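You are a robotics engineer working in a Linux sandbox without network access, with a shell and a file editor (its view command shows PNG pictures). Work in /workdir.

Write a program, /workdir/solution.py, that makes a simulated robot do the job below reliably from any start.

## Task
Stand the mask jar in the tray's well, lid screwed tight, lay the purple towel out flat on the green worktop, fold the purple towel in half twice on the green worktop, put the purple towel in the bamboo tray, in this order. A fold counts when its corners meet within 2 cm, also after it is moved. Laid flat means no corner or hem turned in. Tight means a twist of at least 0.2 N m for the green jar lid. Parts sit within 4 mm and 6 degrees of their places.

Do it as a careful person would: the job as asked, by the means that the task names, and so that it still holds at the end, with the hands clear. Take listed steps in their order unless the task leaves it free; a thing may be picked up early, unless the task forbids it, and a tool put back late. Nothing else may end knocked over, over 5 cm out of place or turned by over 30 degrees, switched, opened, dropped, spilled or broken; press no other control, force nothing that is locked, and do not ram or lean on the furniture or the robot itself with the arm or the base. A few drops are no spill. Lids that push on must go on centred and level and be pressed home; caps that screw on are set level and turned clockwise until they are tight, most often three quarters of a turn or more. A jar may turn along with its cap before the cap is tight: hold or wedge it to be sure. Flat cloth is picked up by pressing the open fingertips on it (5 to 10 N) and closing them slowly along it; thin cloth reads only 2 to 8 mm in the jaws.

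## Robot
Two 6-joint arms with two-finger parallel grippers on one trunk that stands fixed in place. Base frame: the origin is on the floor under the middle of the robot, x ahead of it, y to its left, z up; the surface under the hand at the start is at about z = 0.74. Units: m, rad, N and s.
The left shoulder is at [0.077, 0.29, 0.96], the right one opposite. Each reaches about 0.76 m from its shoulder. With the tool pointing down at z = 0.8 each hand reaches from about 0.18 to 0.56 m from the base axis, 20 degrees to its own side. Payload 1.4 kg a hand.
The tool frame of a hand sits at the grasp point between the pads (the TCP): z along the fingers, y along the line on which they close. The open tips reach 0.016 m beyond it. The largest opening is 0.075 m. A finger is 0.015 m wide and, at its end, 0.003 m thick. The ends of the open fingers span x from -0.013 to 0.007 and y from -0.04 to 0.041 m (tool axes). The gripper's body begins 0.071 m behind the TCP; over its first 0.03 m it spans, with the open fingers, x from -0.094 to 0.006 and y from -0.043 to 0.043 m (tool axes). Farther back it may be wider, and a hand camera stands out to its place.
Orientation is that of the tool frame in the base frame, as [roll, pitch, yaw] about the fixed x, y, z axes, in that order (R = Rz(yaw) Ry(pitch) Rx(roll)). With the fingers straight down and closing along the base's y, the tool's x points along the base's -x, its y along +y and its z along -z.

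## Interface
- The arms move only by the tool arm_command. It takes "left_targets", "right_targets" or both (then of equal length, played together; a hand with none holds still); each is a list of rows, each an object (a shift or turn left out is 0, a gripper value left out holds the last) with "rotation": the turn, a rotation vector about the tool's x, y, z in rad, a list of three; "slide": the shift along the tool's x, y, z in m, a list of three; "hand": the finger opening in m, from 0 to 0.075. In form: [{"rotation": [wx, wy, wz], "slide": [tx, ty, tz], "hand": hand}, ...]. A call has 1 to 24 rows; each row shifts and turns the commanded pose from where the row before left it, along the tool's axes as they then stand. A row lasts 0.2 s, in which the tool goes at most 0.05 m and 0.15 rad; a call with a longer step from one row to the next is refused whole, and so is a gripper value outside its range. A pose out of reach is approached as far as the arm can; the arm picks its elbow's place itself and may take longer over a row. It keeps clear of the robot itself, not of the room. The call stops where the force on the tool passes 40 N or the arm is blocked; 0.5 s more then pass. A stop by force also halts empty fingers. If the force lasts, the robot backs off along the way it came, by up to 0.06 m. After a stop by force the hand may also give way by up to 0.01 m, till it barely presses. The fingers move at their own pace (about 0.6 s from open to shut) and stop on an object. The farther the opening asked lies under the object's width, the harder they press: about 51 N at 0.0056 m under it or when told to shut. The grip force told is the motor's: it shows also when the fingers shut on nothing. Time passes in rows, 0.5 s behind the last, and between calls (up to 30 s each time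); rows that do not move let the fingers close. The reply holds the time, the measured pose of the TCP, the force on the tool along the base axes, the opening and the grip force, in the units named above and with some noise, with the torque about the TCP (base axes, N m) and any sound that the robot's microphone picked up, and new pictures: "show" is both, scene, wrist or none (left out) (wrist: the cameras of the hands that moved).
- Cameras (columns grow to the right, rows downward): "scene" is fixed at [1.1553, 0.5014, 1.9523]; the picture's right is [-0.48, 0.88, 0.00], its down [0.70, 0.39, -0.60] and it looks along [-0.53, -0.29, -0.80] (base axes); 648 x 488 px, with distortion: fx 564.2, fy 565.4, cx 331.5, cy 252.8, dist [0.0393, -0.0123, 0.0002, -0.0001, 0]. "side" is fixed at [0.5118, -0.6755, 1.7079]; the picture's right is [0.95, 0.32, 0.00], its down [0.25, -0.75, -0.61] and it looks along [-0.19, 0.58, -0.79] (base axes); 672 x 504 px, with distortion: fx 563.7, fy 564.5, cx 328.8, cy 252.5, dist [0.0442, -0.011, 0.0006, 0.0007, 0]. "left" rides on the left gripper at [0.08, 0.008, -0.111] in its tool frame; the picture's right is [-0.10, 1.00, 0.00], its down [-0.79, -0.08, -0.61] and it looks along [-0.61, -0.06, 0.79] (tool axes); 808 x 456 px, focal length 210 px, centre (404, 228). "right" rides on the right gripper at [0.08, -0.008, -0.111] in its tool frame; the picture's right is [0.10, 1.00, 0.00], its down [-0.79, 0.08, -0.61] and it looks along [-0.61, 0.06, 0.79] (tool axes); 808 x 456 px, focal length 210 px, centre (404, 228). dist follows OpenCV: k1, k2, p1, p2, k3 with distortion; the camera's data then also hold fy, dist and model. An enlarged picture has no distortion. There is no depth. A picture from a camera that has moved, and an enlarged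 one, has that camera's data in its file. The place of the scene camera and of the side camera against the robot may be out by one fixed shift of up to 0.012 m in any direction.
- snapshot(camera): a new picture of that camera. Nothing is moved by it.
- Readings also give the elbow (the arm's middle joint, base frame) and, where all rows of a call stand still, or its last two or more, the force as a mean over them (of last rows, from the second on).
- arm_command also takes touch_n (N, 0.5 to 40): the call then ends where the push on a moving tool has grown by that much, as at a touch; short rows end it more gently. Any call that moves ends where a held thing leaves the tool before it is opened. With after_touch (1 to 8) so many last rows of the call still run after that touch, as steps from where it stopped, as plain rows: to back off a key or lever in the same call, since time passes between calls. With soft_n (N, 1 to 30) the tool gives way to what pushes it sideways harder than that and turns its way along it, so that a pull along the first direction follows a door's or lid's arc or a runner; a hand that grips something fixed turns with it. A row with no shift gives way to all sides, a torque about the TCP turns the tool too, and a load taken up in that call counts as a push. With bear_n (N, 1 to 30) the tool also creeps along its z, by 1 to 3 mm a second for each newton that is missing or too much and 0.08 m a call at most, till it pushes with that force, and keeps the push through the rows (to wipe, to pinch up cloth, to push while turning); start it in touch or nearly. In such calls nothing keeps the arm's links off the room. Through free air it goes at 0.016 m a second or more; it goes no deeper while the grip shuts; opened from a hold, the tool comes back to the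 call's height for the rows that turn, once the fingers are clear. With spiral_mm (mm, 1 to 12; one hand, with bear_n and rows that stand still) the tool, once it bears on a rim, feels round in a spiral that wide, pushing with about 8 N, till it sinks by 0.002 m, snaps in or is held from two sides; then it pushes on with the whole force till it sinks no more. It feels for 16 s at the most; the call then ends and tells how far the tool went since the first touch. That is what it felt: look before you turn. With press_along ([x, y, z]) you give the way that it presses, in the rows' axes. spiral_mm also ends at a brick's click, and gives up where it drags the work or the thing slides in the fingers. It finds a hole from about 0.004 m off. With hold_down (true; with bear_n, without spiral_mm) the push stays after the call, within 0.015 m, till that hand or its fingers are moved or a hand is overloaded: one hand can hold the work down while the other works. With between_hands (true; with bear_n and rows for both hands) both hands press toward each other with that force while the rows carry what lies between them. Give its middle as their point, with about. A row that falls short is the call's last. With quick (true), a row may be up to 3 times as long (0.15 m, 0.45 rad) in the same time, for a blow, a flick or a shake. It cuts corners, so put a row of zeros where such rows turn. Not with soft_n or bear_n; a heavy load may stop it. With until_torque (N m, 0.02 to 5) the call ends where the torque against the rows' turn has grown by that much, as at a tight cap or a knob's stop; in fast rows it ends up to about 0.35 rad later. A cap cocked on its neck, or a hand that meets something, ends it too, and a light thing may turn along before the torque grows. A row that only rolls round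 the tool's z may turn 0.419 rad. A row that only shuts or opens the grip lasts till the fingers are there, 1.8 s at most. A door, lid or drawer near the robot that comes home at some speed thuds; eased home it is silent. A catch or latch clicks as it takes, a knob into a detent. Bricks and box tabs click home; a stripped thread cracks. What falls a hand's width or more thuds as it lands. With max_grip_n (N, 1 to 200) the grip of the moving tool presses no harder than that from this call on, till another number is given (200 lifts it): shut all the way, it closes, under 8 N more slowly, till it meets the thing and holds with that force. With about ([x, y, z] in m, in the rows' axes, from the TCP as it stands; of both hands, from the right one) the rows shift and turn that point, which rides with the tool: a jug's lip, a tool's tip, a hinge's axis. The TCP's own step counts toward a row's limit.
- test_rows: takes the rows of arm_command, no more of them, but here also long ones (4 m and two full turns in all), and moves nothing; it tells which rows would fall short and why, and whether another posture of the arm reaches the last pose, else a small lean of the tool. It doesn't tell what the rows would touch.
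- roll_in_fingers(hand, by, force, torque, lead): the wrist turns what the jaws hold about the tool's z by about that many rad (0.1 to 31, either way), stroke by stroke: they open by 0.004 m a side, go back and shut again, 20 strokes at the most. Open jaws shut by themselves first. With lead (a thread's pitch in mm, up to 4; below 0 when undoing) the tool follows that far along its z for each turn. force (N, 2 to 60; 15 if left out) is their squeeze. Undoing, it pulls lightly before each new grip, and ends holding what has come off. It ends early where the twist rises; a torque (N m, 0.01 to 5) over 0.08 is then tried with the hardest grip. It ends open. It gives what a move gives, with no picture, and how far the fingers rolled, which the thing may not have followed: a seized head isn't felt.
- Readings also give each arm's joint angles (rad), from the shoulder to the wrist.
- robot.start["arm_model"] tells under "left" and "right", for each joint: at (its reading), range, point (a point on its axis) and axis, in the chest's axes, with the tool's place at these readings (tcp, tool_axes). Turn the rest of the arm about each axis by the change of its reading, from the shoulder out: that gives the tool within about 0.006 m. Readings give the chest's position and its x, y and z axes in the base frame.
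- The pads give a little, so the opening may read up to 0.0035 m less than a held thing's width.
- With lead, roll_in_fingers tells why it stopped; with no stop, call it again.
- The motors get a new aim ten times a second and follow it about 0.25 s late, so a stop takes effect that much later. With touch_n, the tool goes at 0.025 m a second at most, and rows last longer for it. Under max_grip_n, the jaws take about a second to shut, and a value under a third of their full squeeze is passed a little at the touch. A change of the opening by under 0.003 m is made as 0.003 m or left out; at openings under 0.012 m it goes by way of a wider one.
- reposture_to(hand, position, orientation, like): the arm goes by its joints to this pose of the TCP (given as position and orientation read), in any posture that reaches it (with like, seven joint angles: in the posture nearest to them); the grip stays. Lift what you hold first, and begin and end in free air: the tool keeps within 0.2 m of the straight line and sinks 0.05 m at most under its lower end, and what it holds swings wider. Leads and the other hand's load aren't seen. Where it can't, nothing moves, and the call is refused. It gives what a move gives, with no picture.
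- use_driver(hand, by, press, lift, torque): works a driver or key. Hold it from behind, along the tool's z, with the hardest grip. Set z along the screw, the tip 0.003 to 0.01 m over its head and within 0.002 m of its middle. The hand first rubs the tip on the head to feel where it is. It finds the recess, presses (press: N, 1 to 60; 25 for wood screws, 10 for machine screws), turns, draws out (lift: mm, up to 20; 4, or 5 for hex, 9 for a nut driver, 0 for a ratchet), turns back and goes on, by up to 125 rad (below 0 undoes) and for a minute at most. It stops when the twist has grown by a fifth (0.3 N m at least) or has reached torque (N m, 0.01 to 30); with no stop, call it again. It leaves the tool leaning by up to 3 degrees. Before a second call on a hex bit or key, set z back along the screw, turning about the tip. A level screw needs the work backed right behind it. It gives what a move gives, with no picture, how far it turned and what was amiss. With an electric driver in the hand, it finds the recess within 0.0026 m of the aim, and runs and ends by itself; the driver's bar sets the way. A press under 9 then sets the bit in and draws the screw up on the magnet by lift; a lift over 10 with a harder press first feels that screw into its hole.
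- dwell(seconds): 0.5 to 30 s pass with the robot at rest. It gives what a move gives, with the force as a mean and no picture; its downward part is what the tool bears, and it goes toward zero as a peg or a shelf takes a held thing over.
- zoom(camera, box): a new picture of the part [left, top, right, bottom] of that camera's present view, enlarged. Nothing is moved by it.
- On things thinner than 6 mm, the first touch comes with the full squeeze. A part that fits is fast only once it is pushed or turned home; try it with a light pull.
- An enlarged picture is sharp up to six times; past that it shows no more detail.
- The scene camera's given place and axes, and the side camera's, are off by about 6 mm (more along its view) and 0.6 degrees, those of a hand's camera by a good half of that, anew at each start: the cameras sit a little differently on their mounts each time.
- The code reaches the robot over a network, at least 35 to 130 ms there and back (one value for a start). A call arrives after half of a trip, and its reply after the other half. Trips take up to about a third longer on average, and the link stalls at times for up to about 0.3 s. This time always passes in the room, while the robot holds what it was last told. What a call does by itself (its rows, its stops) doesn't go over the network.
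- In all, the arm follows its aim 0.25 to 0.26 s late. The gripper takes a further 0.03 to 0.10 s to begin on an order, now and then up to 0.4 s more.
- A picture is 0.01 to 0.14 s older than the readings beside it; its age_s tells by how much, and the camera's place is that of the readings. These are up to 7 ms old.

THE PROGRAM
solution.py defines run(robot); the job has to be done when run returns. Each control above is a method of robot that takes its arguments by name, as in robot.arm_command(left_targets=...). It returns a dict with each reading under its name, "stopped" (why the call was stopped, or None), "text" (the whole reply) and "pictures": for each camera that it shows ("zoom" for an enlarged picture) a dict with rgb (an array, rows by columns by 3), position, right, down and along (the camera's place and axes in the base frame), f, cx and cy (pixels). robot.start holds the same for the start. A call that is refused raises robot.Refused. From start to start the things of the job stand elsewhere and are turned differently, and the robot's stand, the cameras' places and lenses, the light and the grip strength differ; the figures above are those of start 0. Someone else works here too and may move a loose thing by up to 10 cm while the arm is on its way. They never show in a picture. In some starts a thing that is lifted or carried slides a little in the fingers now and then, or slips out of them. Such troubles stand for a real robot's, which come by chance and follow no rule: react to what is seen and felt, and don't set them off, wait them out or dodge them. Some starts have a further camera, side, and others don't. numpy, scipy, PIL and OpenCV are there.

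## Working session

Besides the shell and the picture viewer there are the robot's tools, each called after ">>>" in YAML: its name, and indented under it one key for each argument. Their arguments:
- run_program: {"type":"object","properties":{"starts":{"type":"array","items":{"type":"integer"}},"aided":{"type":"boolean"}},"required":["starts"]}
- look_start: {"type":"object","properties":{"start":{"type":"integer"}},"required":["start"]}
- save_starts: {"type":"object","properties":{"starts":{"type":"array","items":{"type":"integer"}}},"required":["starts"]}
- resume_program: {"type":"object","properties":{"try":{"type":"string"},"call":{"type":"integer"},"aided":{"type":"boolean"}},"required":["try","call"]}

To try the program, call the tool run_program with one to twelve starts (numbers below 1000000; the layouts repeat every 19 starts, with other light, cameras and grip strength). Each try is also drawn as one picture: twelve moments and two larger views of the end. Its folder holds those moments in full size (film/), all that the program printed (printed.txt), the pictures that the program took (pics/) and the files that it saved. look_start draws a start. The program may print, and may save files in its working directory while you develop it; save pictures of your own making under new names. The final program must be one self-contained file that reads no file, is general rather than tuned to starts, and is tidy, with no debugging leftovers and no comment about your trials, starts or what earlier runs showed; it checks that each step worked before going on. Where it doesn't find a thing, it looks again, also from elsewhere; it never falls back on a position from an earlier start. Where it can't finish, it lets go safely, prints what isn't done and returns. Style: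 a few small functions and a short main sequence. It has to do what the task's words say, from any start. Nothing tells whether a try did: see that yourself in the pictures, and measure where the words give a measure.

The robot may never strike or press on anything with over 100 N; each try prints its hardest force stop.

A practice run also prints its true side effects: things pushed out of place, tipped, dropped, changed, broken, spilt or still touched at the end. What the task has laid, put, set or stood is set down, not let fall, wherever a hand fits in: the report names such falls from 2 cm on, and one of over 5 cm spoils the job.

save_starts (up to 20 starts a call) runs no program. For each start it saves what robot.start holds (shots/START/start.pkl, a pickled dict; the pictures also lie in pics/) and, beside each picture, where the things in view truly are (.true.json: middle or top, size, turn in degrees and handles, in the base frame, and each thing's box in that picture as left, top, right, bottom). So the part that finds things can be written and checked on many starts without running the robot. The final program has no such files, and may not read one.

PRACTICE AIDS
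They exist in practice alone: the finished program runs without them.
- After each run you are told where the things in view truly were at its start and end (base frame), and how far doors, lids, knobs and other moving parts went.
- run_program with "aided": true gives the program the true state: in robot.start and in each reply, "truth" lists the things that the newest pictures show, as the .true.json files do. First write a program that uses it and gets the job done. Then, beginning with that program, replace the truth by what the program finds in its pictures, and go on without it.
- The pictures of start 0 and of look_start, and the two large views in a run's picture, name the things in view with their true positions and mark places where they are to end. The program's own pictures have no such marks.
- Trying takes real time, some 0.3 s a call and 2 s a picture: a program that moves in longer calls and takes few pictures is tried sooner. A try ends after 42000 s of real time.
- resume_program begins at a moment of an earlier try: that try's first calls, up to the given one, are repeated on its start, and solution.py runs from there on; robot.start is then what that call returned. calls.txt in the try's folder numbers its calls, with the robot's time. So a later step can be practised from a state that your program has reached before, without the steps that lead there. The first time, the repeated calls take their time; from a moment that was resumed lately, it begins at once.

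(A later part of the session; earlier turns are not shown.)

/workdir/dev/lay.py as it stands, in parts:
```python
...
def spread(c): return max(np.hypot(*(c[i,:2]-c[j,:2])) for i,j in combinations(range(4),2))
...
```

View /workdir/pics/m2.png

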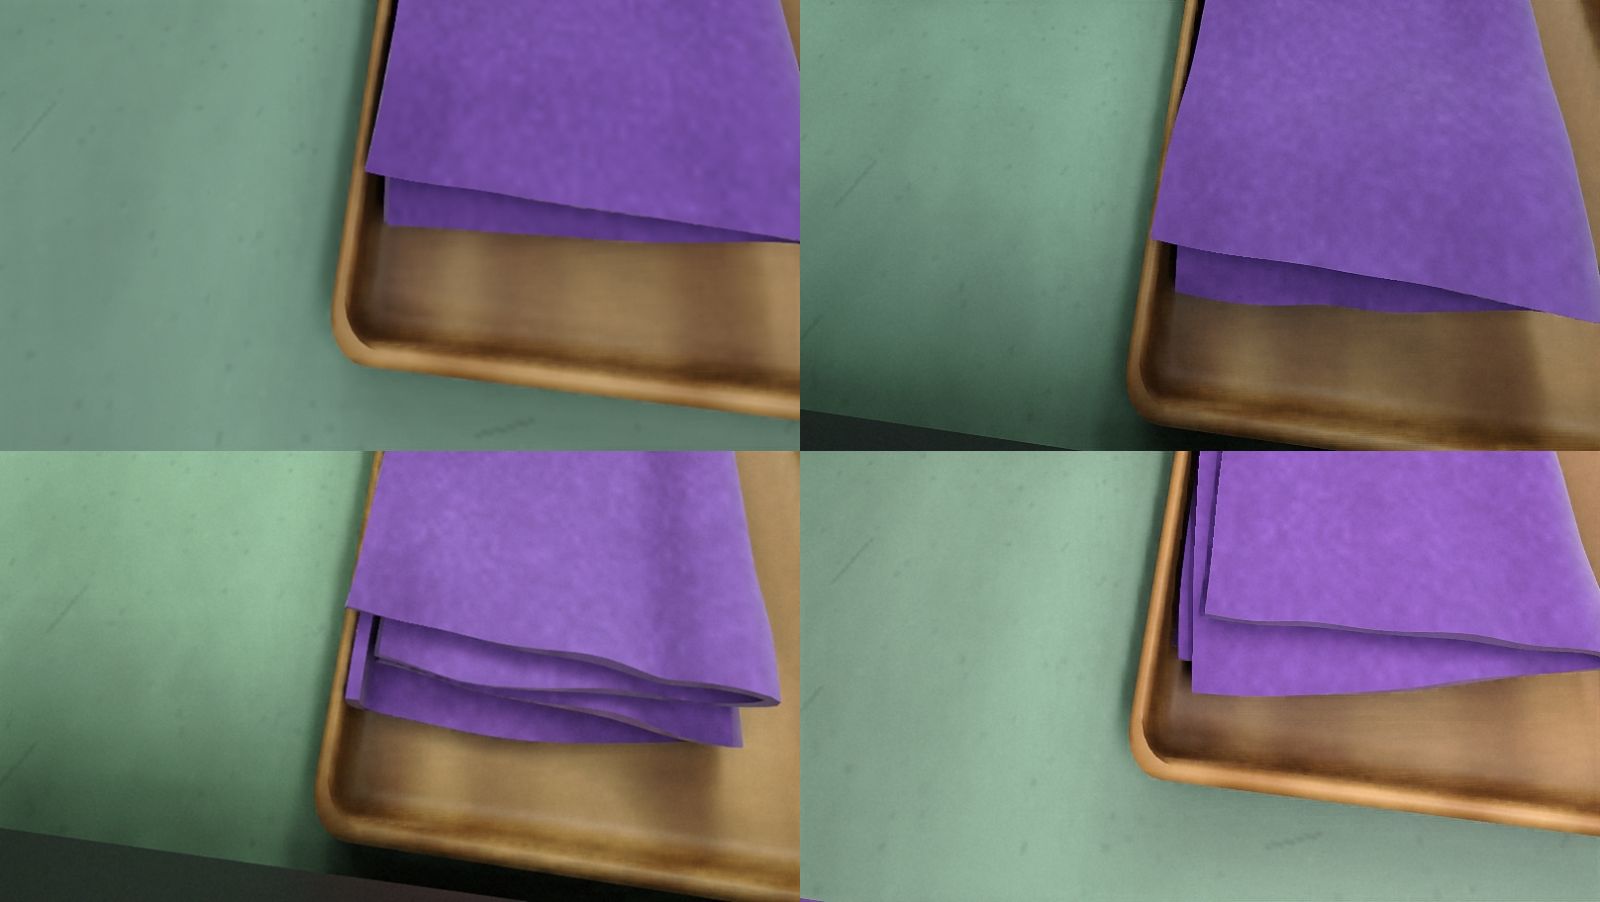

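View /workdir/pics/m.png

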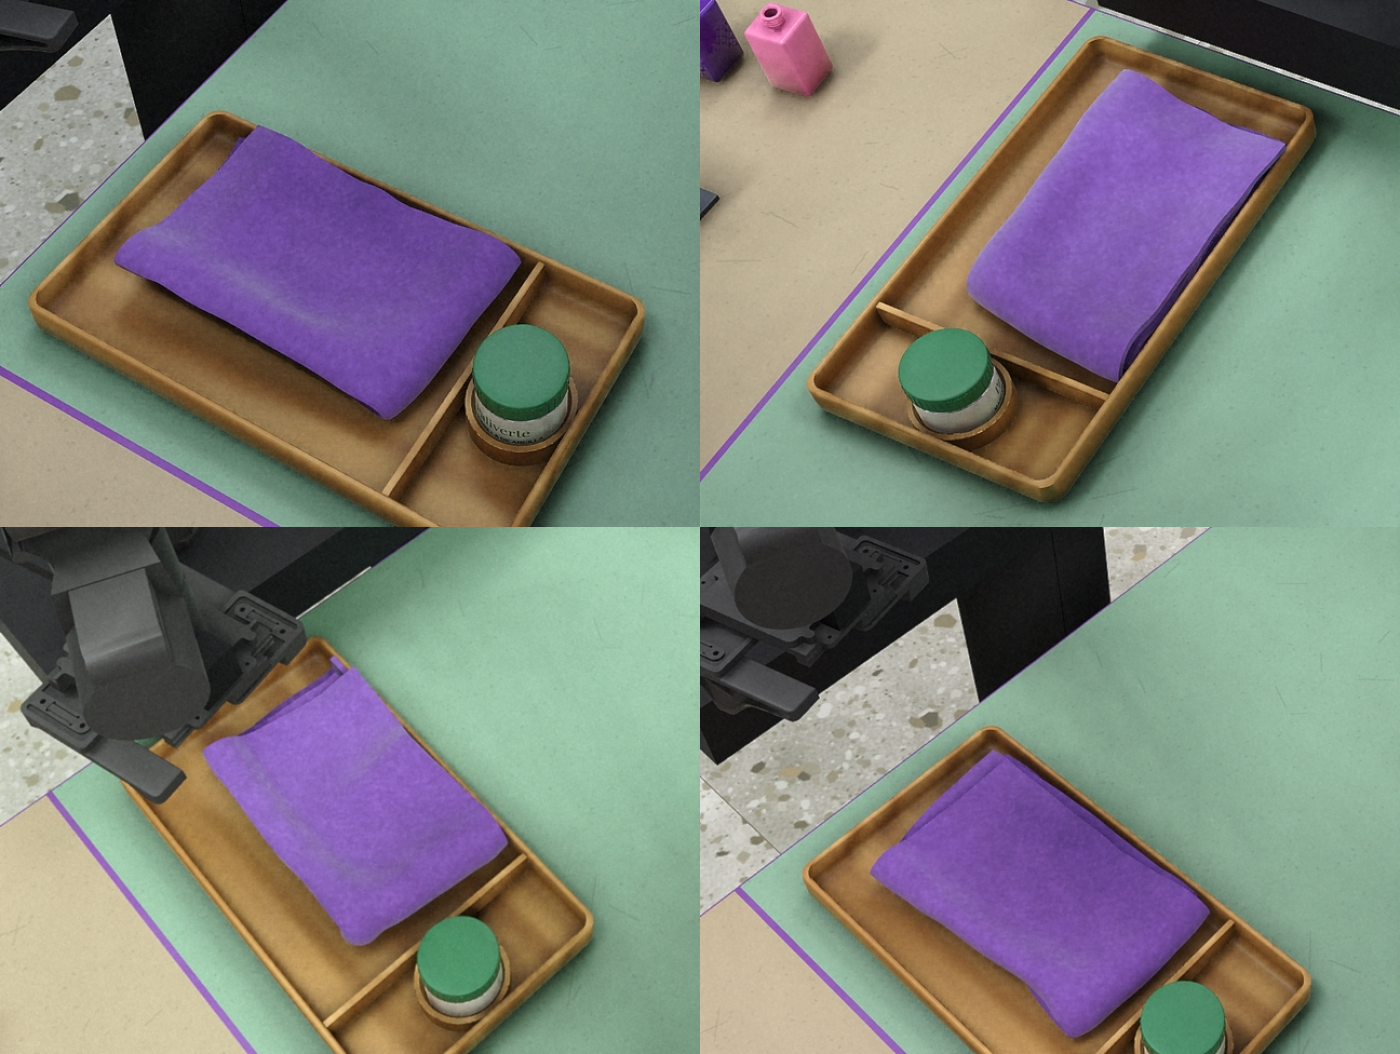

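```bash
cd /workdir/dev; cat > sh.py <<'EOF'
import sys,glob,re,numpy as np,ast
from lay import spread
f=lambda v:'(%3d,%3d)'%tuple(v[:2])
for run in sys.argv[1:]:
  rows=[]
  for d in sorted(glob.glob(f'/workdir/runs/{run}_start*')):
    F2=None;gap=0;pin=None;w=None;cur=None
    for l in open(d+'/dev.txt'):
        m=re.search(r'^(\d+) LAY (\w+) (.*)',l)
        g=re.search(r' (pinch|drawn) r \[(-?\d+) (-?\d+) (-?\d+)\].*Fz (-?[\d.]+) gap ([\d.]+)',l)
        if g and g[1]=='pinch': pin=[float(x) for x in g.groups()[1:]]
        if g and g[1]=='drawn': gap=float(g[6])
        if m:
            p=np.array(ast.literal_eval(m[3]),float);e=(p[1:]-p[0])[:,:2]
            if m[2]=='F2': F2=np.c_[-e[:,1],e[:,0]];s2=spread(p);cur=None
            if m[2]=='IN': q=np.diff(np.r_[[[0,0]],e-F2],axis=0);cur=[gap,pin[4],pin[3],d.split('start')[1],m[1],q,s2,spread(p),[]];rows.append(cur)
            if m[2] in('SH1','SH2','SQ','SQ2') and cur: cur[-1].append(int(spread(p)))
  print('RUN',run)
  for r in sorted(rows,key=lambda r:r[0]): print('%4.1f %4.1f F%4.1f %s@%-4s'%tuple(r[:5]),''.join(map(f,r[5])),'%2d %2d'%(r[6],r[7]),r[8])
  A=np.array([r[5] for r in rows]);print('mean',''.join(map(f,A.mean(0))),'sd',''.join(map(f,A.std(0))))
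EOF
python3 sh.py 119 120 130 131
```

```text
RUN 119
 8.4 12.3 F 8.7 211@782  ( -5,-12)( -1, -4)( 15, 13) 16 22 [21, 21]
 8.6 10.6 F10.6 210@567  ( -5,-11)(  1,  1)(  4, 10) 13 17 [17, 17]
 9.3 12.5 F10.8 210@928  ( 11,-18)( -4, -1)(  3,  9) 12 25 [15, 19]
10.0 12.1 F10.8 201@714  (  0, -8)( -2,  1)( 10, 17) 21 25 [23, 22]
10.0 16.0 F13.4 206@714  (  0,-10)( -1,  2)(  4, 10) 12 14 [14, 14]
10.2 11.8 F12.0 205@920  ( -2,-18)( -8,  1)(  3,  8) 18 21 [22, 20]
10.4 11.6 F 9.7 203@717  (  6,-19)( -1,  1)(  5,  8) 20 19 [15, 17]
10.4 12.9 F 8.6 211@540  ( -2,-12)( -2, -2)(  1,  7) 14 14 [16, 18]
11.0 13.9 F12.3 202@579  ( -1, -9)(  0,  4)(  1,  3) 11 12 [12, 13]
11.1 14.5 F 8.8 205@567  (  0, -3)( 11, 11)( -5,  3) 26 38 [32, 24]
11.6 14.6 F10.8 209@702  ( -2, -6)( -2,  2)(  2,  7) 12 15 [16, 15]
11.8 14.6 F10.2 208@788  ( -3, -6)(  0,  1)(  0,  7) 15 17 [15, 16]
11.9 12.5 F10.9 200@504  ( -2, -8)( -1,  9)(  2,  9) 13 21 [17, 15]
12.6 14.0 F10.2 208@516  ( -3,-13)( -4, 10)(  1, 10) 19 24 [16, 14]
12.7 14.4 F 9.5 204@780  ( -7,-22)( -2,  2)( -2, -1) 19 16 [16, 17]
12.7 13.4 F 9.0 206@494  ( -6,-13)(  0, 15)(  4,  7) 40 43 [37, 19]
13.2 16.8 F10.1 200@822  (  0, -8)( -1,  3)(  2,  3) 17 19 [19, 19]
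13.6 16.0 F 8.0 203@466  ( -3, -8)( -4,  0)(  2,  9) 11  7 [8, 11]
14.4 16.3 F 8.1 202@815  ( -5,-15)( -5, -1)(  6, 11) 17 14 [14, 14]
14.5 16.7 F11.1 207@599  ( -3, -9)( -2,  5)(  1,  6) 14  8 [10, 16]
mean ( -1,-11)( -1,  3)(  2,  7) sd (  3,  4)(  3,  4)(  4,  3)
RUN 120
 9.4 11.9 F 8.7 214@645  (  0, -6)( -1,  0)(  9,  8)  5 10 [10, 9]
 9.5 10.9 F10.2 215@424  ( -2,-23)( -5,  2)(  2,  2) 18 14 [14, 13]
 9.6 12.2 F11.1 218@447  ( -7, -9)( -1,  2)( -1,  8) 18 18 []
10.4 11.2 F10.1 216@469  (  0,-16)( -1,  4)(  3, 13) 16 16 [13, 10]
11.3 13.7 F 8.5 221@659  (  1,-10)( -1,  2)(  3,  6) 10 12 [9, 9]
11.8 14.6 F 8.5 222@919  (  0, -6)(  0, -1)(  6,  9) 16 16 [17, 15]
12.2 13.3 F 6.9 223@760  (  0,  0)( -1,  4)(  7,  9) 17 27 [15, 13]
12.9 14.8 F11.4 219@706  (  3, -9)( -2,  1)(  2,  4) 13 15 [15, 12]
13.6 14.6 F10.0 220@480  (  0,-10)( -1,  1)(  6, 10) 12 19 [17, 10]
13.7 16.3 F12.1 219@287  ( -1, -8)( -1, -7)(  2, 19) 12 19 [20, 15]
13.7 15.5 F 8.2 223@317  (  0, -4)( -2,  4)(  5,  8) 12 22 [16, 16]
13.9 14.0 F 9.0 214@426  ( -2, -4)( -2,  4)(  2,  6) 11 13 [17, 7]
14.6 17.8 F11.5 217@629  ( -3,-10)( -2,  3)(  1,  6) 11 11 [12, 11]
14.7 17.5 F 9.8 213@713  (  0, -3)(  0,  2)(  6,  7) 10 16 [16, 9]
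15.5 16.6 F10.4 212@583  (  1, -3)( -2,  5)(  6, 10)  9 14 [12, 11]
16.1 17.8 F10.3 215@1040 ( -3, -9)( -1,  1)(  5, 11) 15 20 [18, 17]
mean (  0, -8)( -1,  1)(  4,  8) sd (  2,  5)(  1,  2)(  2,  3)
RUN 130
 7.4 11.2 F 8.8 311@308  (  1, -5)( -7,-10)(  3,  2)  6 15 [13, 18, 18]
 8.8 12.7 F11.4 315@725  ( -9,-21)( -1, -5)( -2, -1) 15 30 [15, 17, 17]
 9.2 12.5 F11.9 305@589  ( -3,-16)( -4, -6)(  0,  3) 14 24 [16, 17, 14]
 9.6 10.9 F10.4 311@729  (  0,-21)( -5, -6)(  2,  5) 15 30 []
10.2 13.9 F10.8 311@966  ( -9,-22)( -2, -5)( -3,  0) 18 30 [15, 18, 18]
11.3 13.7 F12.4 307@1240 ( -8,-19)( -2, -1)(  2,  4) 12 24 [14, 15, 15]
12.6 15.0 F11.9 308@362  ( -2,-14)( -2, -4)(  0,  8) 11 16 [11, 10, 10]
12.7 14.0 F 8.8 313@446  (  2, -5)( -5, -4)(  2,  6) 14 19 [16, 11, 11]
13.1 16.9 F 9.6 301@304  (  3, -8)( -1,  0)(  6,  4) 11 15 [14, 13, 13]
15.0 18.0 F 9.9 308@618  ( -5,-25)( -3, -3)(  0,  6)  8 25 [15, 20, 20]
16.4 18.2 F 8.2 301@561  ( -7,-29)( -4, -6)( -3,  1) 14 27 [18, 18, 18]
16.5 18.5 F10.0 305@355  ( -7,-20)( -2, -6)(  0,  4)  8 23 [12, 14, 14]
mean ( -3,-17)( -3, -4)(  0,  3) sd (  4,  7)(  1,  2)(  2,  2)
RUN 131
 7.9  9.7 F 8.2 317@295  (  3,-20)( -4, -5)(  2,  3) 16 17 [14, 14]
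 8.1  9.6 F 9.5 327@751  (  2,-17)( -2, -5)( 10,  6) 14 23 [20, 20]
 8.9 14.3 F 8.4 320@335  (  2,-17)( -2, -3)(  8,  9) 11 16 [16, 16]
 9.2 13.3 F 9.5 318@580  ( -9,-30)( -2, -7)(  2, -2) 15 29 [14, 14]
 9.2 12.2 F10.9 325@766  (  8,-18)( -2, -1)(  6,  3) 19 29 [24, 24]
 9.3 10.7 F 8.6 327@428  ( -3,-26)( -2, -7)(  4,  3)  9 35 [18, 18, 18]
 9.4 11.9 F11.1 317@577  ( -5,-15)( -5, -6)( -3, -1) 13 25 [18, 18]
 9.6 11.4 F 9.1 319@866  (  3,-32)( -5, -1)(  5,  8) 13 27 [16, 16]
 9.6 15.5 F11.4 326@595  (  3,-14)(  1,  0)(  0, -2) 14 25 [12, 12]
 9.7 13.2 F 7.4 320@929  (  0, -4)(  1,  0)(  3,  3)  9 10 [11, 11]
 9.9 11.0 F 6.8 323@893  (-31,-27)( -1, -2)(  1, 10) 10 43 [36, 36]
10.3 13.5 F 7.4 321@344  (  0,-19)(  0, -9)(  2, 11) 10 20 [10, 10]
10.6 13.7 F10.8 322@692  ( -5,-13)( -3, -5)( -2,  2) 14 22 [17, 17]
11.3 13.3 F10.9 314@373  (-30,-29)(  1, -2)(  3, 11) 10 41 [32, 32]
11.4 16.1 F10.8 319@601  (-10,-23)( -2, -1)(  1,  2)  8 29 [24, 24]
11.9 14.2 F11.5 326@388  (  1, -8)( -1, -1)(  5,  6)  7 12 [10, 10]
12.5 15.2 F11.7 314@741  ( -2,-14)( -2, -1)(  0,  0) 15 18 [16, 16]
12.9 13.7 F 5.4 321@564  (  2, -6)( -1,  2)(  2,  4) 13 15 [16, 16]
13.0 14.7 F 9.3 319@356  ( -1,-10)( -2,  2)(  5,  4)  9 14 [13, 13]
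14.4 15.4 F 8.6 322@931  ( -3,-16)( -1, -2)( -1,  3) 11 23 [14, 14]
14.4 17.2 F10.5 324@543  ( -7,-25)(  0,  6)(  0,  1)  9 24 [16, 13, 13]
mean ( -3,-18)( -1, -2)(  2,  4) sd (  9,  7)(  1,  3)(  3,  3)
```

```bash
cd /workdir/dev; ls; wc -l parts/*; cat parts/f_fold.py
```

```text
L.sh
ba.py
bench.py
build.py
cal1.py
cal2.py
cal3.py
ck.py
ck2.py
ck3.py
ck4.py
ck5.py
ck6.py
ck7.py
col.py
ds.pkl
ds.py
ds2.pkl
ds2.py
e2.py
e_.py
ed.py
exp1.py
exp10.py
exp11.py
exp12.py
exp13.py
exp14.py
exp15.py
exp16.py
exp17.py
exp18.py
exp19.py
exp2.py
exp20.py
exp21.py
exp22.py
exp23.py
exp24.py
exp25.py
exp26.py
exp27.py
exp28.py
exp3.py
exp30.py
exp31.py
exp32.py
exp33.py
exp34.py
exp35.py
exp36.py
exp37.py
exp38.py
exp39.py
exp4.py
exp40.py
exp41.py
exp42.py
exp43.py
exp44.py
exp45.py
exp46.py
exp47.py
exp48.py
exp49.py
exp5.py
exp50.py
exp51.py
exp52.py
exp53.py
exp54.py
exp55.py
exp56.py
exp57.py
exp58.py
exp59.py
exp6.py
exp60.py
exp61.py
exp62.py
exp63.py
exp64.py
exp65.py
exp66.py
exp67.py
exp68.py
exp69.py
exp7.py
exp70.py
exp71.py
exp72.py
exp73.py
exp74.py
exp75.py
exp76.py
exp77.py
exp78.py
exp79.py
exp8.py
exp80.py
exp81.py
exp82.py
exp83.py
exp9.py
f1.py
fit1.py
fit2.py
fit3.py
free_ba.py
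fs.sh
ft.py
ft1.py
ft2.py
ft3.py
ft4.py
harness.py
hs.py
js.sh
kin.py
lay.py
lay2.py
lay3.py
lay4.py
lib.py
lint.py
mc.py
mm.py
mo.py
mp.py
mr.py
mv.py
mz.py
ov.py
pairs.pkl
parts
parts_090
parts_093
parts_097
parts_102
parts_114
parts_119
parts_121
parts_130
pf.py
q.py
queue.txt
r2.py
r3.py
r4.py
reach.py
sd.sh
sh.py
sq.py
t_.py
tcal.py
tik.py
tips.pkl
tips.py
ts.sh
tv.py
util.py
v1.py
v10.py
v11.py
v12.py
v13.py
v14.py
v15.py
v16.py
v17.py
v18.py
v19.py
v2.py
v20.py
v21.py
v22.py
v23.py
v24.py
v25.py
v26.py
v27.py
v28.py
v3.py
v30.py
v31.py
v32.py
v33.py
v34.py
v35.py
v4.py
v5.py
v6.py
v7.py
v8.py
v9.py
  313 parts/a_motion.py
  350 parts/b_vision.py
  151 parts/c_things.py
  421 parts/d_jar.py
  328 parts/e_towel.py
  331 parts/f_fold.py
    5 parts/z_trace.py
 1899 total


# ---------------------------------------------------------------- folding the towel

ADVANCE = {"left": ([0.144, 0.149], [0.0085, 0.026]),       # how far the crease lies from the far edge,
           "right": ([0.1345, 0.149], [0.0, 0.025])}        # and how far the hand has to go on for that


def find_corner(body, arm, point, way, height, reach=0.075):
    """Just where the corner is that points along a way and is expected within reach of a point."""
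    view = look(body, arm, [at(point + 0.08 * corner, height) for corner in CORNERS])
    tip = Shape(body, [view], height, Grid(point - reach, point + reach, 0.0006)).tip(way)
    trace("corner", view, tip, height)
    if abs(tip - point).max() > 0.8 * reach:
        raise Failed("the towel isn't where it was seen")
    return tip


def ease(body, goals):
    """Brings the fingertips to their points, heights and axes, making up for how far the soft arms have stayed off."""
    poses = {arm: fingertips(*goal) for arm, goal in goals.items()}
    poses = {arm: [(place + arm.aimed[0] - arm.pose[0], axes)] for arm, (place, axes) in poses.items()}
    if body.move(poses, step=0.015, rest=2) or not all(map(holds_cloth, goals)):
        raise Failed("the towel was lost on the way")


def tips_place(arm):
    place, axes = arm.pose
    return (place + TIP * axes[:, 2])[:2]


def take_near_edge(body, shape):
    """Pinches both near corners, each with one finger on the worktop beside it.
    Gives how far to the left of the edge's middle each hand holds it."""
    angle, _, tips, _ = shape.survey()
    left, near = toward(angle + np.pi / 2), dict(zip(body.arms, tips[[3, 0]]))
    axes = {arm: facing(angle - arm.sign * np.pi / 2, 0, arm.sign * 0.06) for arm in body.arms}
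    inset = {arm: 0.006 * toward(angle) - arm.sign * 0.022 * left for arm in body.arms}
    body.travel({arm: fingertips(near[arm] + inset[arm], 0.06, axes[arm]) for arm in body.arms}, 0.1, hand=0.055, rest=2)
    near = {arm: find_corner(body, arm, near[arm], angle + arm.sign * 2.36, 0.006) for arm in body.arms}
    press_on(body, {arm: (near[arm] + inset[arm], axes[arm]) for arm in body.arms}, 0.055, 8)
    held = {arm: (tips_place(arm) - sum(near.values()) / 2) @ left for arm in body.arms}
    shut_on(body, body.arms)
    return held


def first_fold(body, shape):
    """Draws the towel nearer, and carries its near edge over till the crease has rolled to the middle.
    The upper half is set a little to the left, since the second fold will draw it to the right."""
    held, x, y = take_near_edge(body, shape), max(0.46, body.worktop.near + 0.2), shape.points[:, 1].mean()
    lead(body, {arm: [(point, height, facing(-arm.sign * np.pi / 2)) for point, height in (
        (tips_place(arm), 0.025), ([x - 0.2, y + held[arm]], 0.095))] for arm in body.arms}, rest=2)
    far, behind = {arm: np.array([x, y + arm.sign * LENGTH / 2]) for arm in body.arms}, dict.fromkeys(body.arms, 0.052)
    for step in range(3):
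        far = {arm: find_corner(body, arm, far[arm], arm.sign * 0.785, 0.005) for arm in body.arms}
        trace("far", tw(body))
        left = unit(far[body.left] - far[body.right])
        ahead, goals = left[::-1] * [1, -1], {}
        for arm in body.arms:
            if step:
                crease = find_corner(body, arm, far[arm] - WIDTH / 2 * ahead, arm.sign * 2.6, 0.006)
                trace("crease", (far[arm] - crease) @ ahead, behind[arm])
                behind[arm] -= np.interp((far[arm] - crease) @ ahead, *ADVANCE[arm.side])
            place = sum(far.values()) / 2 + (held[arm] + 0.0085 - arm.sign * 0.001) * left - behind[arm] * ahead
            goals[arm] = place, facing(heading(-arm.sign * left))
        if not step:
            lead(body, {arm: [(place - by * ahead, height, axes) for by, height in ((0.08, 0.089), (0.035, 0.068), (0.01, 0.05))]
                        for arm, (place, axes) in goals.items()}, step=0.02, rest=2)
        ease(body, {arm: (place, 0.045, axes) for arm, (place, axes) in goals.items()})
    trace("creases", far, ahead)
    ease(body, {arm: (place + 0.009 * ahead, 0.029, axes) for arm, (place, axes) in goals.items()})
    trace("landed", *(tips_place(arm) - goals[arm][0] for arm in body.arms), tw(body))
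    body.grip(body.arms, OPEN)
    trace("pairs", "open")
    body.move({arm: [shifted(arm.aimed, [*(0.04 * ahead), height]) for height in (0, 0.06)] for arm in body.arms}, step=0.015)
    trace("pairs", "FOLD1")


def look_level(body, point, yaw, distance=0.21, height=0.04):
    """The left hand's camera looks toward a point from just over the worktop."""
    axes = facing(yaw, 0.87)
    body.travel({body.left: (at(point - distance * toward(yaw), 0.041) - axes @ CAMERA, axes)}, 0.07, hand=OPEN, rest=2)
    return look(body, body.left, [at(point + 0.035 * corner, level) for corner in CORNERS for level in (0, height)])


def foremost(view, y, low, high):
    """How far forward the cloth reaches between two heights, taking it to lie in the upright plane at y."""
    rays = view.rays(np.moveaxis(np.indices(view.rgb.shape[:2])[::-1], 0, -1))
    x, _, height = np.moveaxis(view.place + rays * (y - view.place[1]) / rays[..., 1:2] - TOP * UP, -1, 0)
    cloth = ndimage.binary_opening(is_towel(view) & view.clear, iterations=2)
    return max(x[largest(cloth & (low < height) & (height < high))], default=np.nan)


def shortfall(body, corner):
    """How far the end in the right hand has to go forward to come down on a corner; nothing if they don't show together."""
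    view = look_level(body, corner, -1.45, 0.25, 0.11)
    short = foremost(view, corner[1], -0.02, 0.016) - foremost(view, tips_place(body.right)[1], 0.058, 0.15) - 0.004
    trace("beyond", -0.004 - short, view)
    return short if abs(short) < 0.04 else 0.0


def take_end(body, shape):
    """The right hand pinches the strip's right end, with one finger on the worktop beside it."""
    arm, angle = body.right, shape.rectangle((WIDTH / 2, LENGTH))[1]
    corner, inset = shape.tip(angle - 1.1), 0.005 * toward(angle + np.pi / 2) - 0.055 * toward(angle)
    axes = facing(angle, 0.15, 0.1)
    body.travel({arm: fingertips(corner + inset, 0.07, axes)}, 0.1, hand=OPEN, rest=2)
    pinch(body, {arm: (find_corner(body, arm, corner, angle - 1.25, 0.007) + inset, axes)}, OPEN, 11, layers=2)


def turn_over(body, goal):
    axes = facing(0, 0.15)
    lead(body, {body.right: [(goal - [0, by], height, axes) for by, height in ((0.05, 0.094), (0.012, 0.055))]}, step=0.02, rest=2)


def land(body, goal):
    """Lowers the turned end, and opens the upper finger: the end uncurls and leans on the lower one."""
    arm, axes = body.right, facing(0, 0.15, -0.7)
    lead(body, {arm: [(goal - [0, 0.008], 0.036, axes)]}, step=0.02, rest=2)
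    for height in 0.031, 0.026:
        ease(body, {arm: (goal, height, axes)})
    trace("landed", tips_place(arm) - goal, goal)
    body.go(arm, shifted(arm.aimed, -0.018 * axes[:, 1]), step=0.006, hand=(0.012, 0.05), rest=2)
    trace("stack", "open")


def second_fold(body, shape):
    """The right hand draws the strip toward itself and turns its end over. Pinched up, that end is curled;
    so it is let uncurl and taken again, and then laid on the other end while the left hand's camera watches."""
    take_end(body, shape)
    arm, axes = body.right, facing(0, 0.15)
    x, rim = tips_place(arm)[0], body.tray.middle[1] + 0.095
    lead(body, {arm: [(tips_place(arm), 0.025, axes), ([x, rim], 0.115, axes), ([x, rim - 0.05], 0.175, axes),
                      ([x, rim + 0.1], 0.14, axes)]}, rest=2)
    corner = find_corner(body, arm, np.array([x + 0.045, rim + 0.255]), 0.785, 0.013)
    goal = corner - [0.06, 0.05]
    turn_over(body, goal)
    land(body, goal)
    body.go(arm, shifted(arm.aimed, 0.018 * arm.aimed[1][:, 1]), step=0.006, hand=(0.05, 0.014), rest=0)
    shut_on(body, [arm])
    ease(body, {arm: (goal, 0.055, axes)})
    corner = find_corner(body, arm, corner, 1.1, 0.013, 0.035)
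    for step in range(2):
        length = (corner - find_corner(body, arm, corner - [0, LENGTH / 2], -1.2, 0.015))[1]
        trace("crease2", length, goal - corner, tw(body))
        goal = goal + [0.6 * shortfall(body, corner) if step else 0, np.clip(1.7 * (length - 0.2185), 0, 0.03)]
        ease(body, {arm: (goal, 0.055, axes)})
    trace("creases2", corner)
    body.go(body.left, shifted(body.left.aimed, [0, 0.1, 0.06]), rest=0)
    land(body, goal + [0, 0.012])
    body.go(arm, shifted(arm.aimed, [0, 0.04, 0.005]), shifted(arm.aimed, [0, 0.05, 0.06]), step=0.015)
    trace("stack", "FOLD2")
    return corner


def stacked_corners(body, point):
    """Where the folded towel's four corners lie, and how unsure each is. Three level views give the cloth's
    foremost point at each height; at the end of a layer, that point stays the same over a few millimetres."""
    rest(body, [body.right])
    views = [look_level(body, point, yaw) for yaw in (-1.2, -0.8, -0.4)]
    masks = [largest(ndimage.median_filter(view.tint[..., 1] < -0.27, 5)) for view in views]
    grid, tips = Grid(point - 0.04, point + 0.04, 0.0005), np.full((41, 2), np.nan)
    for level in range(40):
        solid = grid.points[np.min([grid.warp(view, mask, level / 1000) for view, mask in zip(views, masks)], axis=0) > 0.5]
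        if len(solid):
            tips[level] = solid[solid.sum(1) > solid.sum(1).max() - 0.0014].mean(0)
    flaws = np.convolve(np.fmin(norm(np.diff(tips, axis=0)), 0.003), [1, 1])
    levels = min(([a, b, c, d] for a in range(1, 6) for b in range(a + 4, 13) for c in range(b + 4, 30) for d in range(c + 5, 40)),
                 key=lambda four: flaws[four].sum())
    trace("four", views, point, tips[levels], levels)
    return tips[levels], flaws[levels]


def corners_meet(body, point):
    """Whether the four corners meet with something to spare for the move; less is asked to spare each time the towel is folded anew."""
    corners, flaws = stacked_corners(body, point)
    apart, spare = norm(corners[:, None] - corners).max(), 0.75 ** body.foldings
    trace("meet", apart, np.ptp(corners[:, 1]), flaws[1:].sum(), spare)
    return apart < MEET - 0.003 * spare and np.ptp(corners[:, 1]) < MEET - 0.0075 * spare and flaws[1:].sum() * spare < 0.0033


def unfold(body, corner):
    """Takes the two uppermost corners of the folded towel, one after the other, and lays it out by them."""
    rest(body)
    point, axes = corner - 0.026, facing(-np.pi / 4)
    pinch_top(body, body.right, point, axes, 0.032, layers=5)
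    lead(body, {body.right: [(point - 0.03, 0.08, axes), (point - [0.09, 0.17], 0.08, facing())]})
    trace("shot")
    pinch_top(body, body.left, point + 0.004, axes, 0.038, layers=5)
    lay_out(body, 0.21, 1, 0.9)


# ---------------------------------------------------------------- putting the towel in the tray

DRAWING = [(0.16, 0.055, 0.8), (0.12, 0.065, 0.9), (0.06, 0.07, 0.9), (0.02, 0.066, 0.8),
           (-0.032, 0.035, 0.6)]            # the hand's way into the tray: how far left of its middle, how high, how far rolled


def shove(body, start, goal, yaws, layers=4):
    """Presses on the folded towel and slides it from one point and yaw to another."""
    arm = body.right
    press_on(body, {arm: (start, facing(yaws[0]))}, OPEN, 5, layers)
    body.go(arm, *(pressing(arm, point, facing(yaw), 5, layers) for point, yaw in zip(np.linspace(start, goal, 5), np.linspace(*yaws, 5))),
            step=0.02)
    body.go(arm, raised(arm.aimed, 0.08))
    trace("stack", "SHOVED")


def draw_into_tray(body, middle):
    """Takes the folded towel by its closed side and draws it over the rim. The fingers slant along the trailing cloth,
    so that its layers don't shift on one another."""
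    arm, tray, angle = body.right, body.tray, body.closed + np.pi / 2
    point = middle + (PACKET[0] / 2 - 0.021) * toward(body.closed) - 0.025 * toward(angle)
    pinch(body, {arm: (point, facing(angle, 0, 0.15))}, OPEN, 12, layers=2)
    goal = tray.hollow - 0.015 * tray.along
    way = [(goal + by * tray.left, height, facing(tray.angle - 0.09, 0, roll)) for by, height, roll in DRAWING]
    lead(body, {arm: [(point, 0.025, facing(angle, 0, 0.5)), *way]}, step=0.02, rest=2)
    trace("drawn", arm)
    body.grip([arm], OPEN)
    body.go(arm, *(shifted(arm.aimed, [*(-0.03 * tray.left), height]) for height in (0.012, 0.08)), step=0.015)
    trace("stack", "END")


def square_against_wall(body, shape):
    """Crossing the rim draws the lower layers out; the wall beside the open side pushes them back."""
    tray = body.tray
    point, gap = shape.points.mean(0) - 0.02 * tray.left, HOLLOW[1] / 2 - ((shape.outline - tray.hollow) @ tray.left).max()
    body.squarings += 1
    shove(body, point, point + (gap + 0.03) * tray.left, [tray.angle + np.pi / 2] * 2, layers=6)


def corners_still_meet(body, shape):
    """Whether the corners that show from above meet, with the folded towel in the tray."""
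    arm, tray = body.right, body.tray
    corner = shape.tip(tray.angle + 2.36)
    body.travel({arm: in_front((at(corner + 0.08 * tray.along, 0.14), facing(tray.angle)))}, rest=2)
    view = look(body, arm, [at(corner + 0.05 * one, 0.022) for one in CORNERS])
    shape = Shape(body, [view], 0.022, Grid(corner - 0.05, corner + 0.05, 0.0006))
    trace("stair", view, shape.tip(tray.angle + 2.79) - shape.tip(tray.angle + 1.82))
    return norm(shape.tip(tray.angle + 2.79) - shape.tip(tray.angle + 1.82)) < MEET


def stow_step(body, shape):
    """Takes the next step in putting the folded towel in the tray; gives whether it lies there."""
    tray, (corners, angle) = body.tray, shape.rectangle(PACKET)
    middle, beside = corners.mean(0), tray.hollow + 0.24 * tray.left
    body.closed += wrap(2 * (angle - body.closed)) / 2
    swing = wrap(tray.angle - np.pi / 2 - body.closed)
    over = (abs((shape.outline - tray.hollow) @ np.c_[tray.along, tray.left]) - HOLLOW / 2).max()
    trace("stow", over, shape.size(), swing)
    if over < 0.007 and body.squarings < (1 if shape.size()[0] < 0.141 else 2):
        square_against_wall(body, shape)
    elif over < 0.007:
        if corners_still_meet(body, shape):
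            return True
        print("The corners have come apart: the towel is folded anew.")
        body.folds = 0
    elif norm(middle - tray.hollow) < 0.06:
        shove(body, middle, tray.hollow, (0, swing), layers=6)
    elif tray.outside(shape.outline).min() < -0.01:
        body.folds = 0
    elif norm(middle - beside) < 0.03 and abs(swing) < 0.2:
        draw_into_tray(body, middle)
    else:
        shove(body, middle, beside, (np.pi / 4 - swing / 2, np.pi / 4 + swing / 2))
        body.closed += swing
    return False


# ---------------------------------------------------------------- the job

def towel_step(body):
    """Looks how the towel lies and takes the next step; gives whether it lies in the tray, folded twice."""
    shape = see_towel(body, (0.004, 0.008, 0.015)[body.folds])
    size, play = (STRIP, 0.02) if body.folds == 1 else (PACKET, 0.04)
    if body.folds and abs(shape.size() - size).max() > play:
        print("The fold is not true: the towel is spread out again.")
        trace("REDO", shape.size())
        body.folds = 0
    if body.folds == 2:
        return stow_step(body, shape)
    if body.folds == 1:
        corner = second_fold(body, shape)
        body.folds, body.closed, body.squarings = 2 if corners_meet(body, corner) else 0, np.pi, 0
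        if not body.folds:
            print("The corners don't meet closely enough: the towel is folded anew.")
            unfold(body, corner)
    elif lies_flat(body, shape):
        trace("FLAT")
        first_fold(body, shape)
        body.folds, body.tried, body.foldings = 1, [], body.foldings + 1
    else:
        spread_step(body, shape)
    return False


def persist(body, step, tidy, times):
    """Repeats a step till it says that its part of the job is done; gives whether it did."""
    body.troubled = untidy = False
    for _ in range(times):
        try:
            if untidy:
                tidy(body)
            untidy = False
            if step(body):
                rest(body)
                return True
        except (Failed, body.robot.Refused, ValueError, IndexError, cv2.error) as mishap:
            print("Trying again:", mishap)
            trace("FAILED", mishap)
            body.troubled = untidy = True
            body.searching = isinstance(mishap, Missing)
    with suppress(Failed, body.robot.Refused):
        tidy(body)
        rest(body)
    return False


PARTS = [("finding the worktop and the tray", survey, rest, 3),
         ("screwing the lid tight and standing the jar in the well", jar_step, put_back, 16),
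         ("laying the towel flat, folding it twice and putting it in the tray", towel_step, lay_down, 80),
         ("making sure that the jar still stands in the well", jar_step, put_back, 5)]


def run(robot):
    body = Body(robot)
    for number, (_, *how) in enumerate(PARTS):
        if not persist(body, *how):
            print("Not done:", "; ".join(part[0] for part in PARTS[number:]))
            return
    print("The closed jar stands in the well, and the folded towel lies in the tray.")
```

```bash
cd /workdir/dev; diff parts_121/f_fold.py parts/f_fold.py; cat lay4.py; cat sh.py; cat exp83.py
```

```text
195,196c195,196
< WALLS = [((0, 1), (0, -0.02), np.pi / 2, HOLLOW[1] / 2 + 0.03),     # in the tray's axes: the way to the wall, where and with
<          ((-1, 0), (-0.02, 0.02), 0, HOLLOW[0] / 2 + 0.025)]        # which yaw the hand presses, and how far the edge is aimed
---
> DRAWING = [(0.16, 0.055, 0.8), (0.12, 0.065, 0.9), (0.06, 0.07, 0.9), (0.02, 0.066, 0.8),
>            (-0.032, 0.035, 0.6)]            # the hand's way into the tray: how far left of its middle, how high, how far rolled
210c210,211
<     """Takes the folded towel by its closed side and draws it over the rim."""
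---
>     """Takes the folded towel by its closed side and draws it over the rim. The fingers slant along the trailing cloth,
>     so that its layers don't shift on one another."""
212c213
<     point = middle + (PACKET[0] / 2 - 0.021) * toward(body.closed) - 0.03 * toward(angle)
---
>     point = middle + (PACKET[0] / 2 - 0.021) * toward(body.closed) - 0.025 * toward(angle)
214,216c215,217
<     goal, axes = tray.hollow - 0.018 * tray.along, facing(tray.angle - 0.12)
<     way = ((0.16, 0.06), (0.12, 0.073), (0.06, 0.077), (0.02, 0.07), (-0.032, 0.035))
<     lead(body, {arm: [(point, 0.025, facing(angle)), *((goal + by * tray.left, height, axes) for by, height in way)]}, step=0.02, rest=2)
---
>     goal = tray.hollow - 0.015 * tray.along
>     way = [(goal + by * tray.left, height, facing(tray.angle - 0.09, 0, roll)) for by, height, roll in DRAWING]
>     lead(body, {arm: [(point, 0.025, facing(angle, 0, 0.5)), *way]}, step=0.02, rest=2)
224,227c225,227
<     """Crossing the rim draws some layers out; the two walls beside the corners push them back, in turn."""
<     tray, (way, offset, yaw, aim) = body.tray, WALLS[body.squarings % 2]
<     way, offset = [way, offset] @ np.array([tray.along, tray.left])
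<     point, gap = shape.points.mean(0) + offset, aim - ((shape.outline - tray.hollow) @ way).max()
---
>     """Crossing the rim draws the lower layers out; the wall beside the open side pushes them back."""
>     tray = body.tray
>     point, gap = shape.points.mean(0) - 0.02 * tray.left, HOLLOW[1] / 2 - ((shape.outline - tray.hollow) @ tray.left).max()
229c229,240
<     shove(body, point, point + gap * way, [tray.angle + yaw] * 2, layers=6)
---
>     shove(body, point, point + (gap + 0.03) * tray.left, [tray.angle + np.pi / 2] * 2, layers=6)
> 
> 
> def corners_still_meet(body, shape):
>     """Whether the corners that show from above meet, with the folded towel in the tray."""
>     arm, tray = body.right, body.tray
>     corner = shape.tip(tray.angle + 2.36)
>     body.travel({arm: in_front((at(corner + 0.08 * tray.along, 0.14), facing(tray.angle)))}, rest=2)
>     view = look(body, arm, [at(corner + 0.05 * one, 0.022) for one in CORNERS])
>     shape = Shape(body, [view], 0.022, Grid(corner - 0.05, corner + 0.05, 0.0006))
>     trace("stair", view, shape.tip(tray.angle + 2.79) - shape.tip(tray.angle + 1.82))
>     return norm(shape.tip(tray.angle + 2.79) - shape.tip(tray.angle + 1.82)) < MEET
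240,242c251
<     if over < 0.007:
<         if body.squarings >= (2 if shape.size()[0] < 0.141 else 3):
<             return True
---
>     if over < 0.007 and body.squarings < (1 if shape.size()[0] < 0.141 else 2):
243a253,257
>     elif over < 0.007:
>         if corners_still_meet(body, shape):
>             return True
>         print("The corners have come apart: the towel is folded anew.")
>         body.folds = 0
261,262c275,276
<     size, least, most = (STRIP, -0.02, 0.02) if body.folds == 1 else (PACKET, -0.04, 0.025)
<     if body.folds and not all(least < excess < most for excess in shape.size() - size):
---
>     size, play = (STRIP, 0.02) if body.folds == 1 else (PACKET, 0.04)
>     if body.folds and abs(shape.size() - size).max() > play:
import sys,glob,re,numpy as np,ast
from lay import spread
f=lambda v:'(%3d,%3d)'%tuple(v[:2])
def parse(run):
    out=[]
    for d in sorted(glob.glob(f'/workdir/runs/{run}_start*')):
        cur=None
        for l in open(d+'/dev.txt'):
            if 'PARAMS' in l: cur=dict(d=d.split('start')[-1],n=int(l.split()[0]),k=int(l.split()[2]));out.append(cur)
            if cur is None: continue
            m=re.search(r'^(\d+) LAY (\w+) (.*)',l)
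            if m: cur[m[2]]=np.array(ast.literal_eval(m[3]),float);cur['n'+m[2]]=int(m[1])
            m=re.search(r'^(\d+) meet (.*)',l)
            if m: cur['meet']=[float(x)*1e3 for x in m[2].split()[:3]]
            if re.search(r'^\d+ stair \[',l): cur['stair']=l.split('stair')[1].strip()
    return out
if __name__=='__main__':
  for c in parse(sys.argv[1]):
    if 'F2' not in c: continue
    print(c['d'],c['nF2'],c['k'],'m %2.0f %2.0f %.1f'%tuple(c['meet']),end=' ')
    for k in('F2','IN','SQ'):
        if k not in c: continue
        p=c[k];d=p[1:]-p[0]
        if k=='F2': d=np.c_[-d[:,1],d[:,0]]
        print('|',''.join(map(f,d)),'%2d'%spread(p),end=' ')
    print(c.get('nSQ',''),'SH2' if 'SH2' in c else '',c.get('stair',''),c['SQ'][:,2].astype(int) if 'SQ' in c else '')
import sys,glob,re,numpy as np,ast
from lay import spread
f=lambda v:'(%3d,%3d)'%tuple(v[:2])
for run in sys.argv[1:]:
  rows=[]
  for d in sorted(glob.glob(f'/workdir/runs/{run}_start*')):
    F2=None;gap=0;pin=None;w=None;cur=None
    for l in open(d+'/dev.txt'):
        m=re.search(r'^(\d+) LAY (\w+) (.*)',l)
        g=re.search(r' (pinch|drawn) r \[(-?\d+) (-?\d+) (-?\d+)\].*Fz (-?[\d.]+) gap ([\d.]+)',l)
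        if g and g[1]=='pinch': pin=[float(x) for x in g.groups()[1:]]
        if g and g[1]=='drawn': gap=float(g[6])
        if m:
            p=np.array(ast.literal_eval(m[3]),float);e=(p[1:]-p[0])[:,:2]
            if m[2]=='F2': F2=np.c_[-e[:,1],e[:,0]];s2=spread(p);cur=None
            if m[2]=='IN': q=np.diff(np.r_[[[0,0]],e-F2],axis=0);cur=[gap,pin[4],pin[3],d.split('start')[1],m[1],q,s2,spread(p),[]];rows.append(cur)
            if m[2] in('SH1','SH2','SQ','SQ2') and cur: cur[-1].append(int(spread(p)))
  print('RUN',run)
  for r in sorted(rows,key=lambda r:r[0]): print('%4.1f %4.1f F%4.1f %s@%-4s'%tuple(r[:5]),''.join(map(f,r[5])),'%2d %2d'%(r[6],r[7]),r[8])
  A=np.array([r[5] for r in rows]);print('mean',''.join(map(f,A.mean(0))),'sd',''.join(map(f,A.std(0))))
Q=dict(mode='all')
def lay(b,tag):
    c=fresh(b)[TR['ord']];say(b.robot.n,'LAY',tag,np.round((c-TOP*UP)*1e3).astype(int).tolist());return c
def tray_at(b): return np.round(true_of(b,'bamboo tray')[:2]*1e3)
_t9=trace
def trace(tag,*a):
    b=TR['b']
    if tag in('creases','creases2'): pass
    elif tag=='crease': say(b.robot.n,tag,np.array(a)*1e3)
    elif tag=='crease2': say(b.robot.n,tag,np.r_[a[0],a[1]]*1e3,a[2])
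    elif tag=='FLAT': say(b.robot.n,'PARAMS',b.foldings,P2);d=fresh(b)[:,:2];TR['ord']=[np.argmax(d@k) for k in([1,1],[-1,1],[-1,-1],[1,-1])]
    elif (tag,*a[:1])==('pairs','FOLD1'): lay(b,'F1')
    elif tag=='stack' and a[0]=='END': lay(b,'IN')
    elif tag=='stack' and a[0]=='SHOVED': lay(b,'SH%d'%b.squarings)
    elif tag in('pairs','stack'): pass
    elif tag=='stair': n=b.robot.n;cv2.imwrite(f'k{n}.png',a[0].rgb[::-1,::-1,::-1]);keep(f'k{n}',a[0]);say(n,'stair',np.round(a[1]*1e3),round(norm(a[1])*1e3));lay(b,'SQ')
    elif tag=='four':
        n=b.robot.n
        for k,v in enumerate(a[0][::-1]): keep(f'f2_{n-2+k}',v)
        T=lay(b,'F2');pickle.dump((a[1],T),open(f'f2_{n}.true','wb'));e=(a[2]-T[:,:2])*1e3
        say(n,'four',a[3],np.round(e-np.nanmedian(e,0)).tolist())
    else: _t9(tag,*a)
def run(robot):
    import traceback
    t=time.time();b=begin(robot)
    try:
        if not b.tight:
            say('JAR DONE',persist(b,jar_step,put_back,16))
        for i in range(2):
            done=persist(b,towel_step,lay_down,50);say(b.robot.n,'TOWEL DONE',done,b.foldings,b.squarings)
            if not done: break
            pass
            zshot(b,f'e{b.robot.n}',(*(b.tray.middle-[.18,.1]),0),(*(b.tray.middle+[.18,.1]),.05))
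            b.folds=0;b.foldings=1;b.tried=[(0,0)]
            if b.robot.n>450: break
    except Exception: say(traceback.format_exc())
    say('wall',time.time()-t,b.reply['t'])
```

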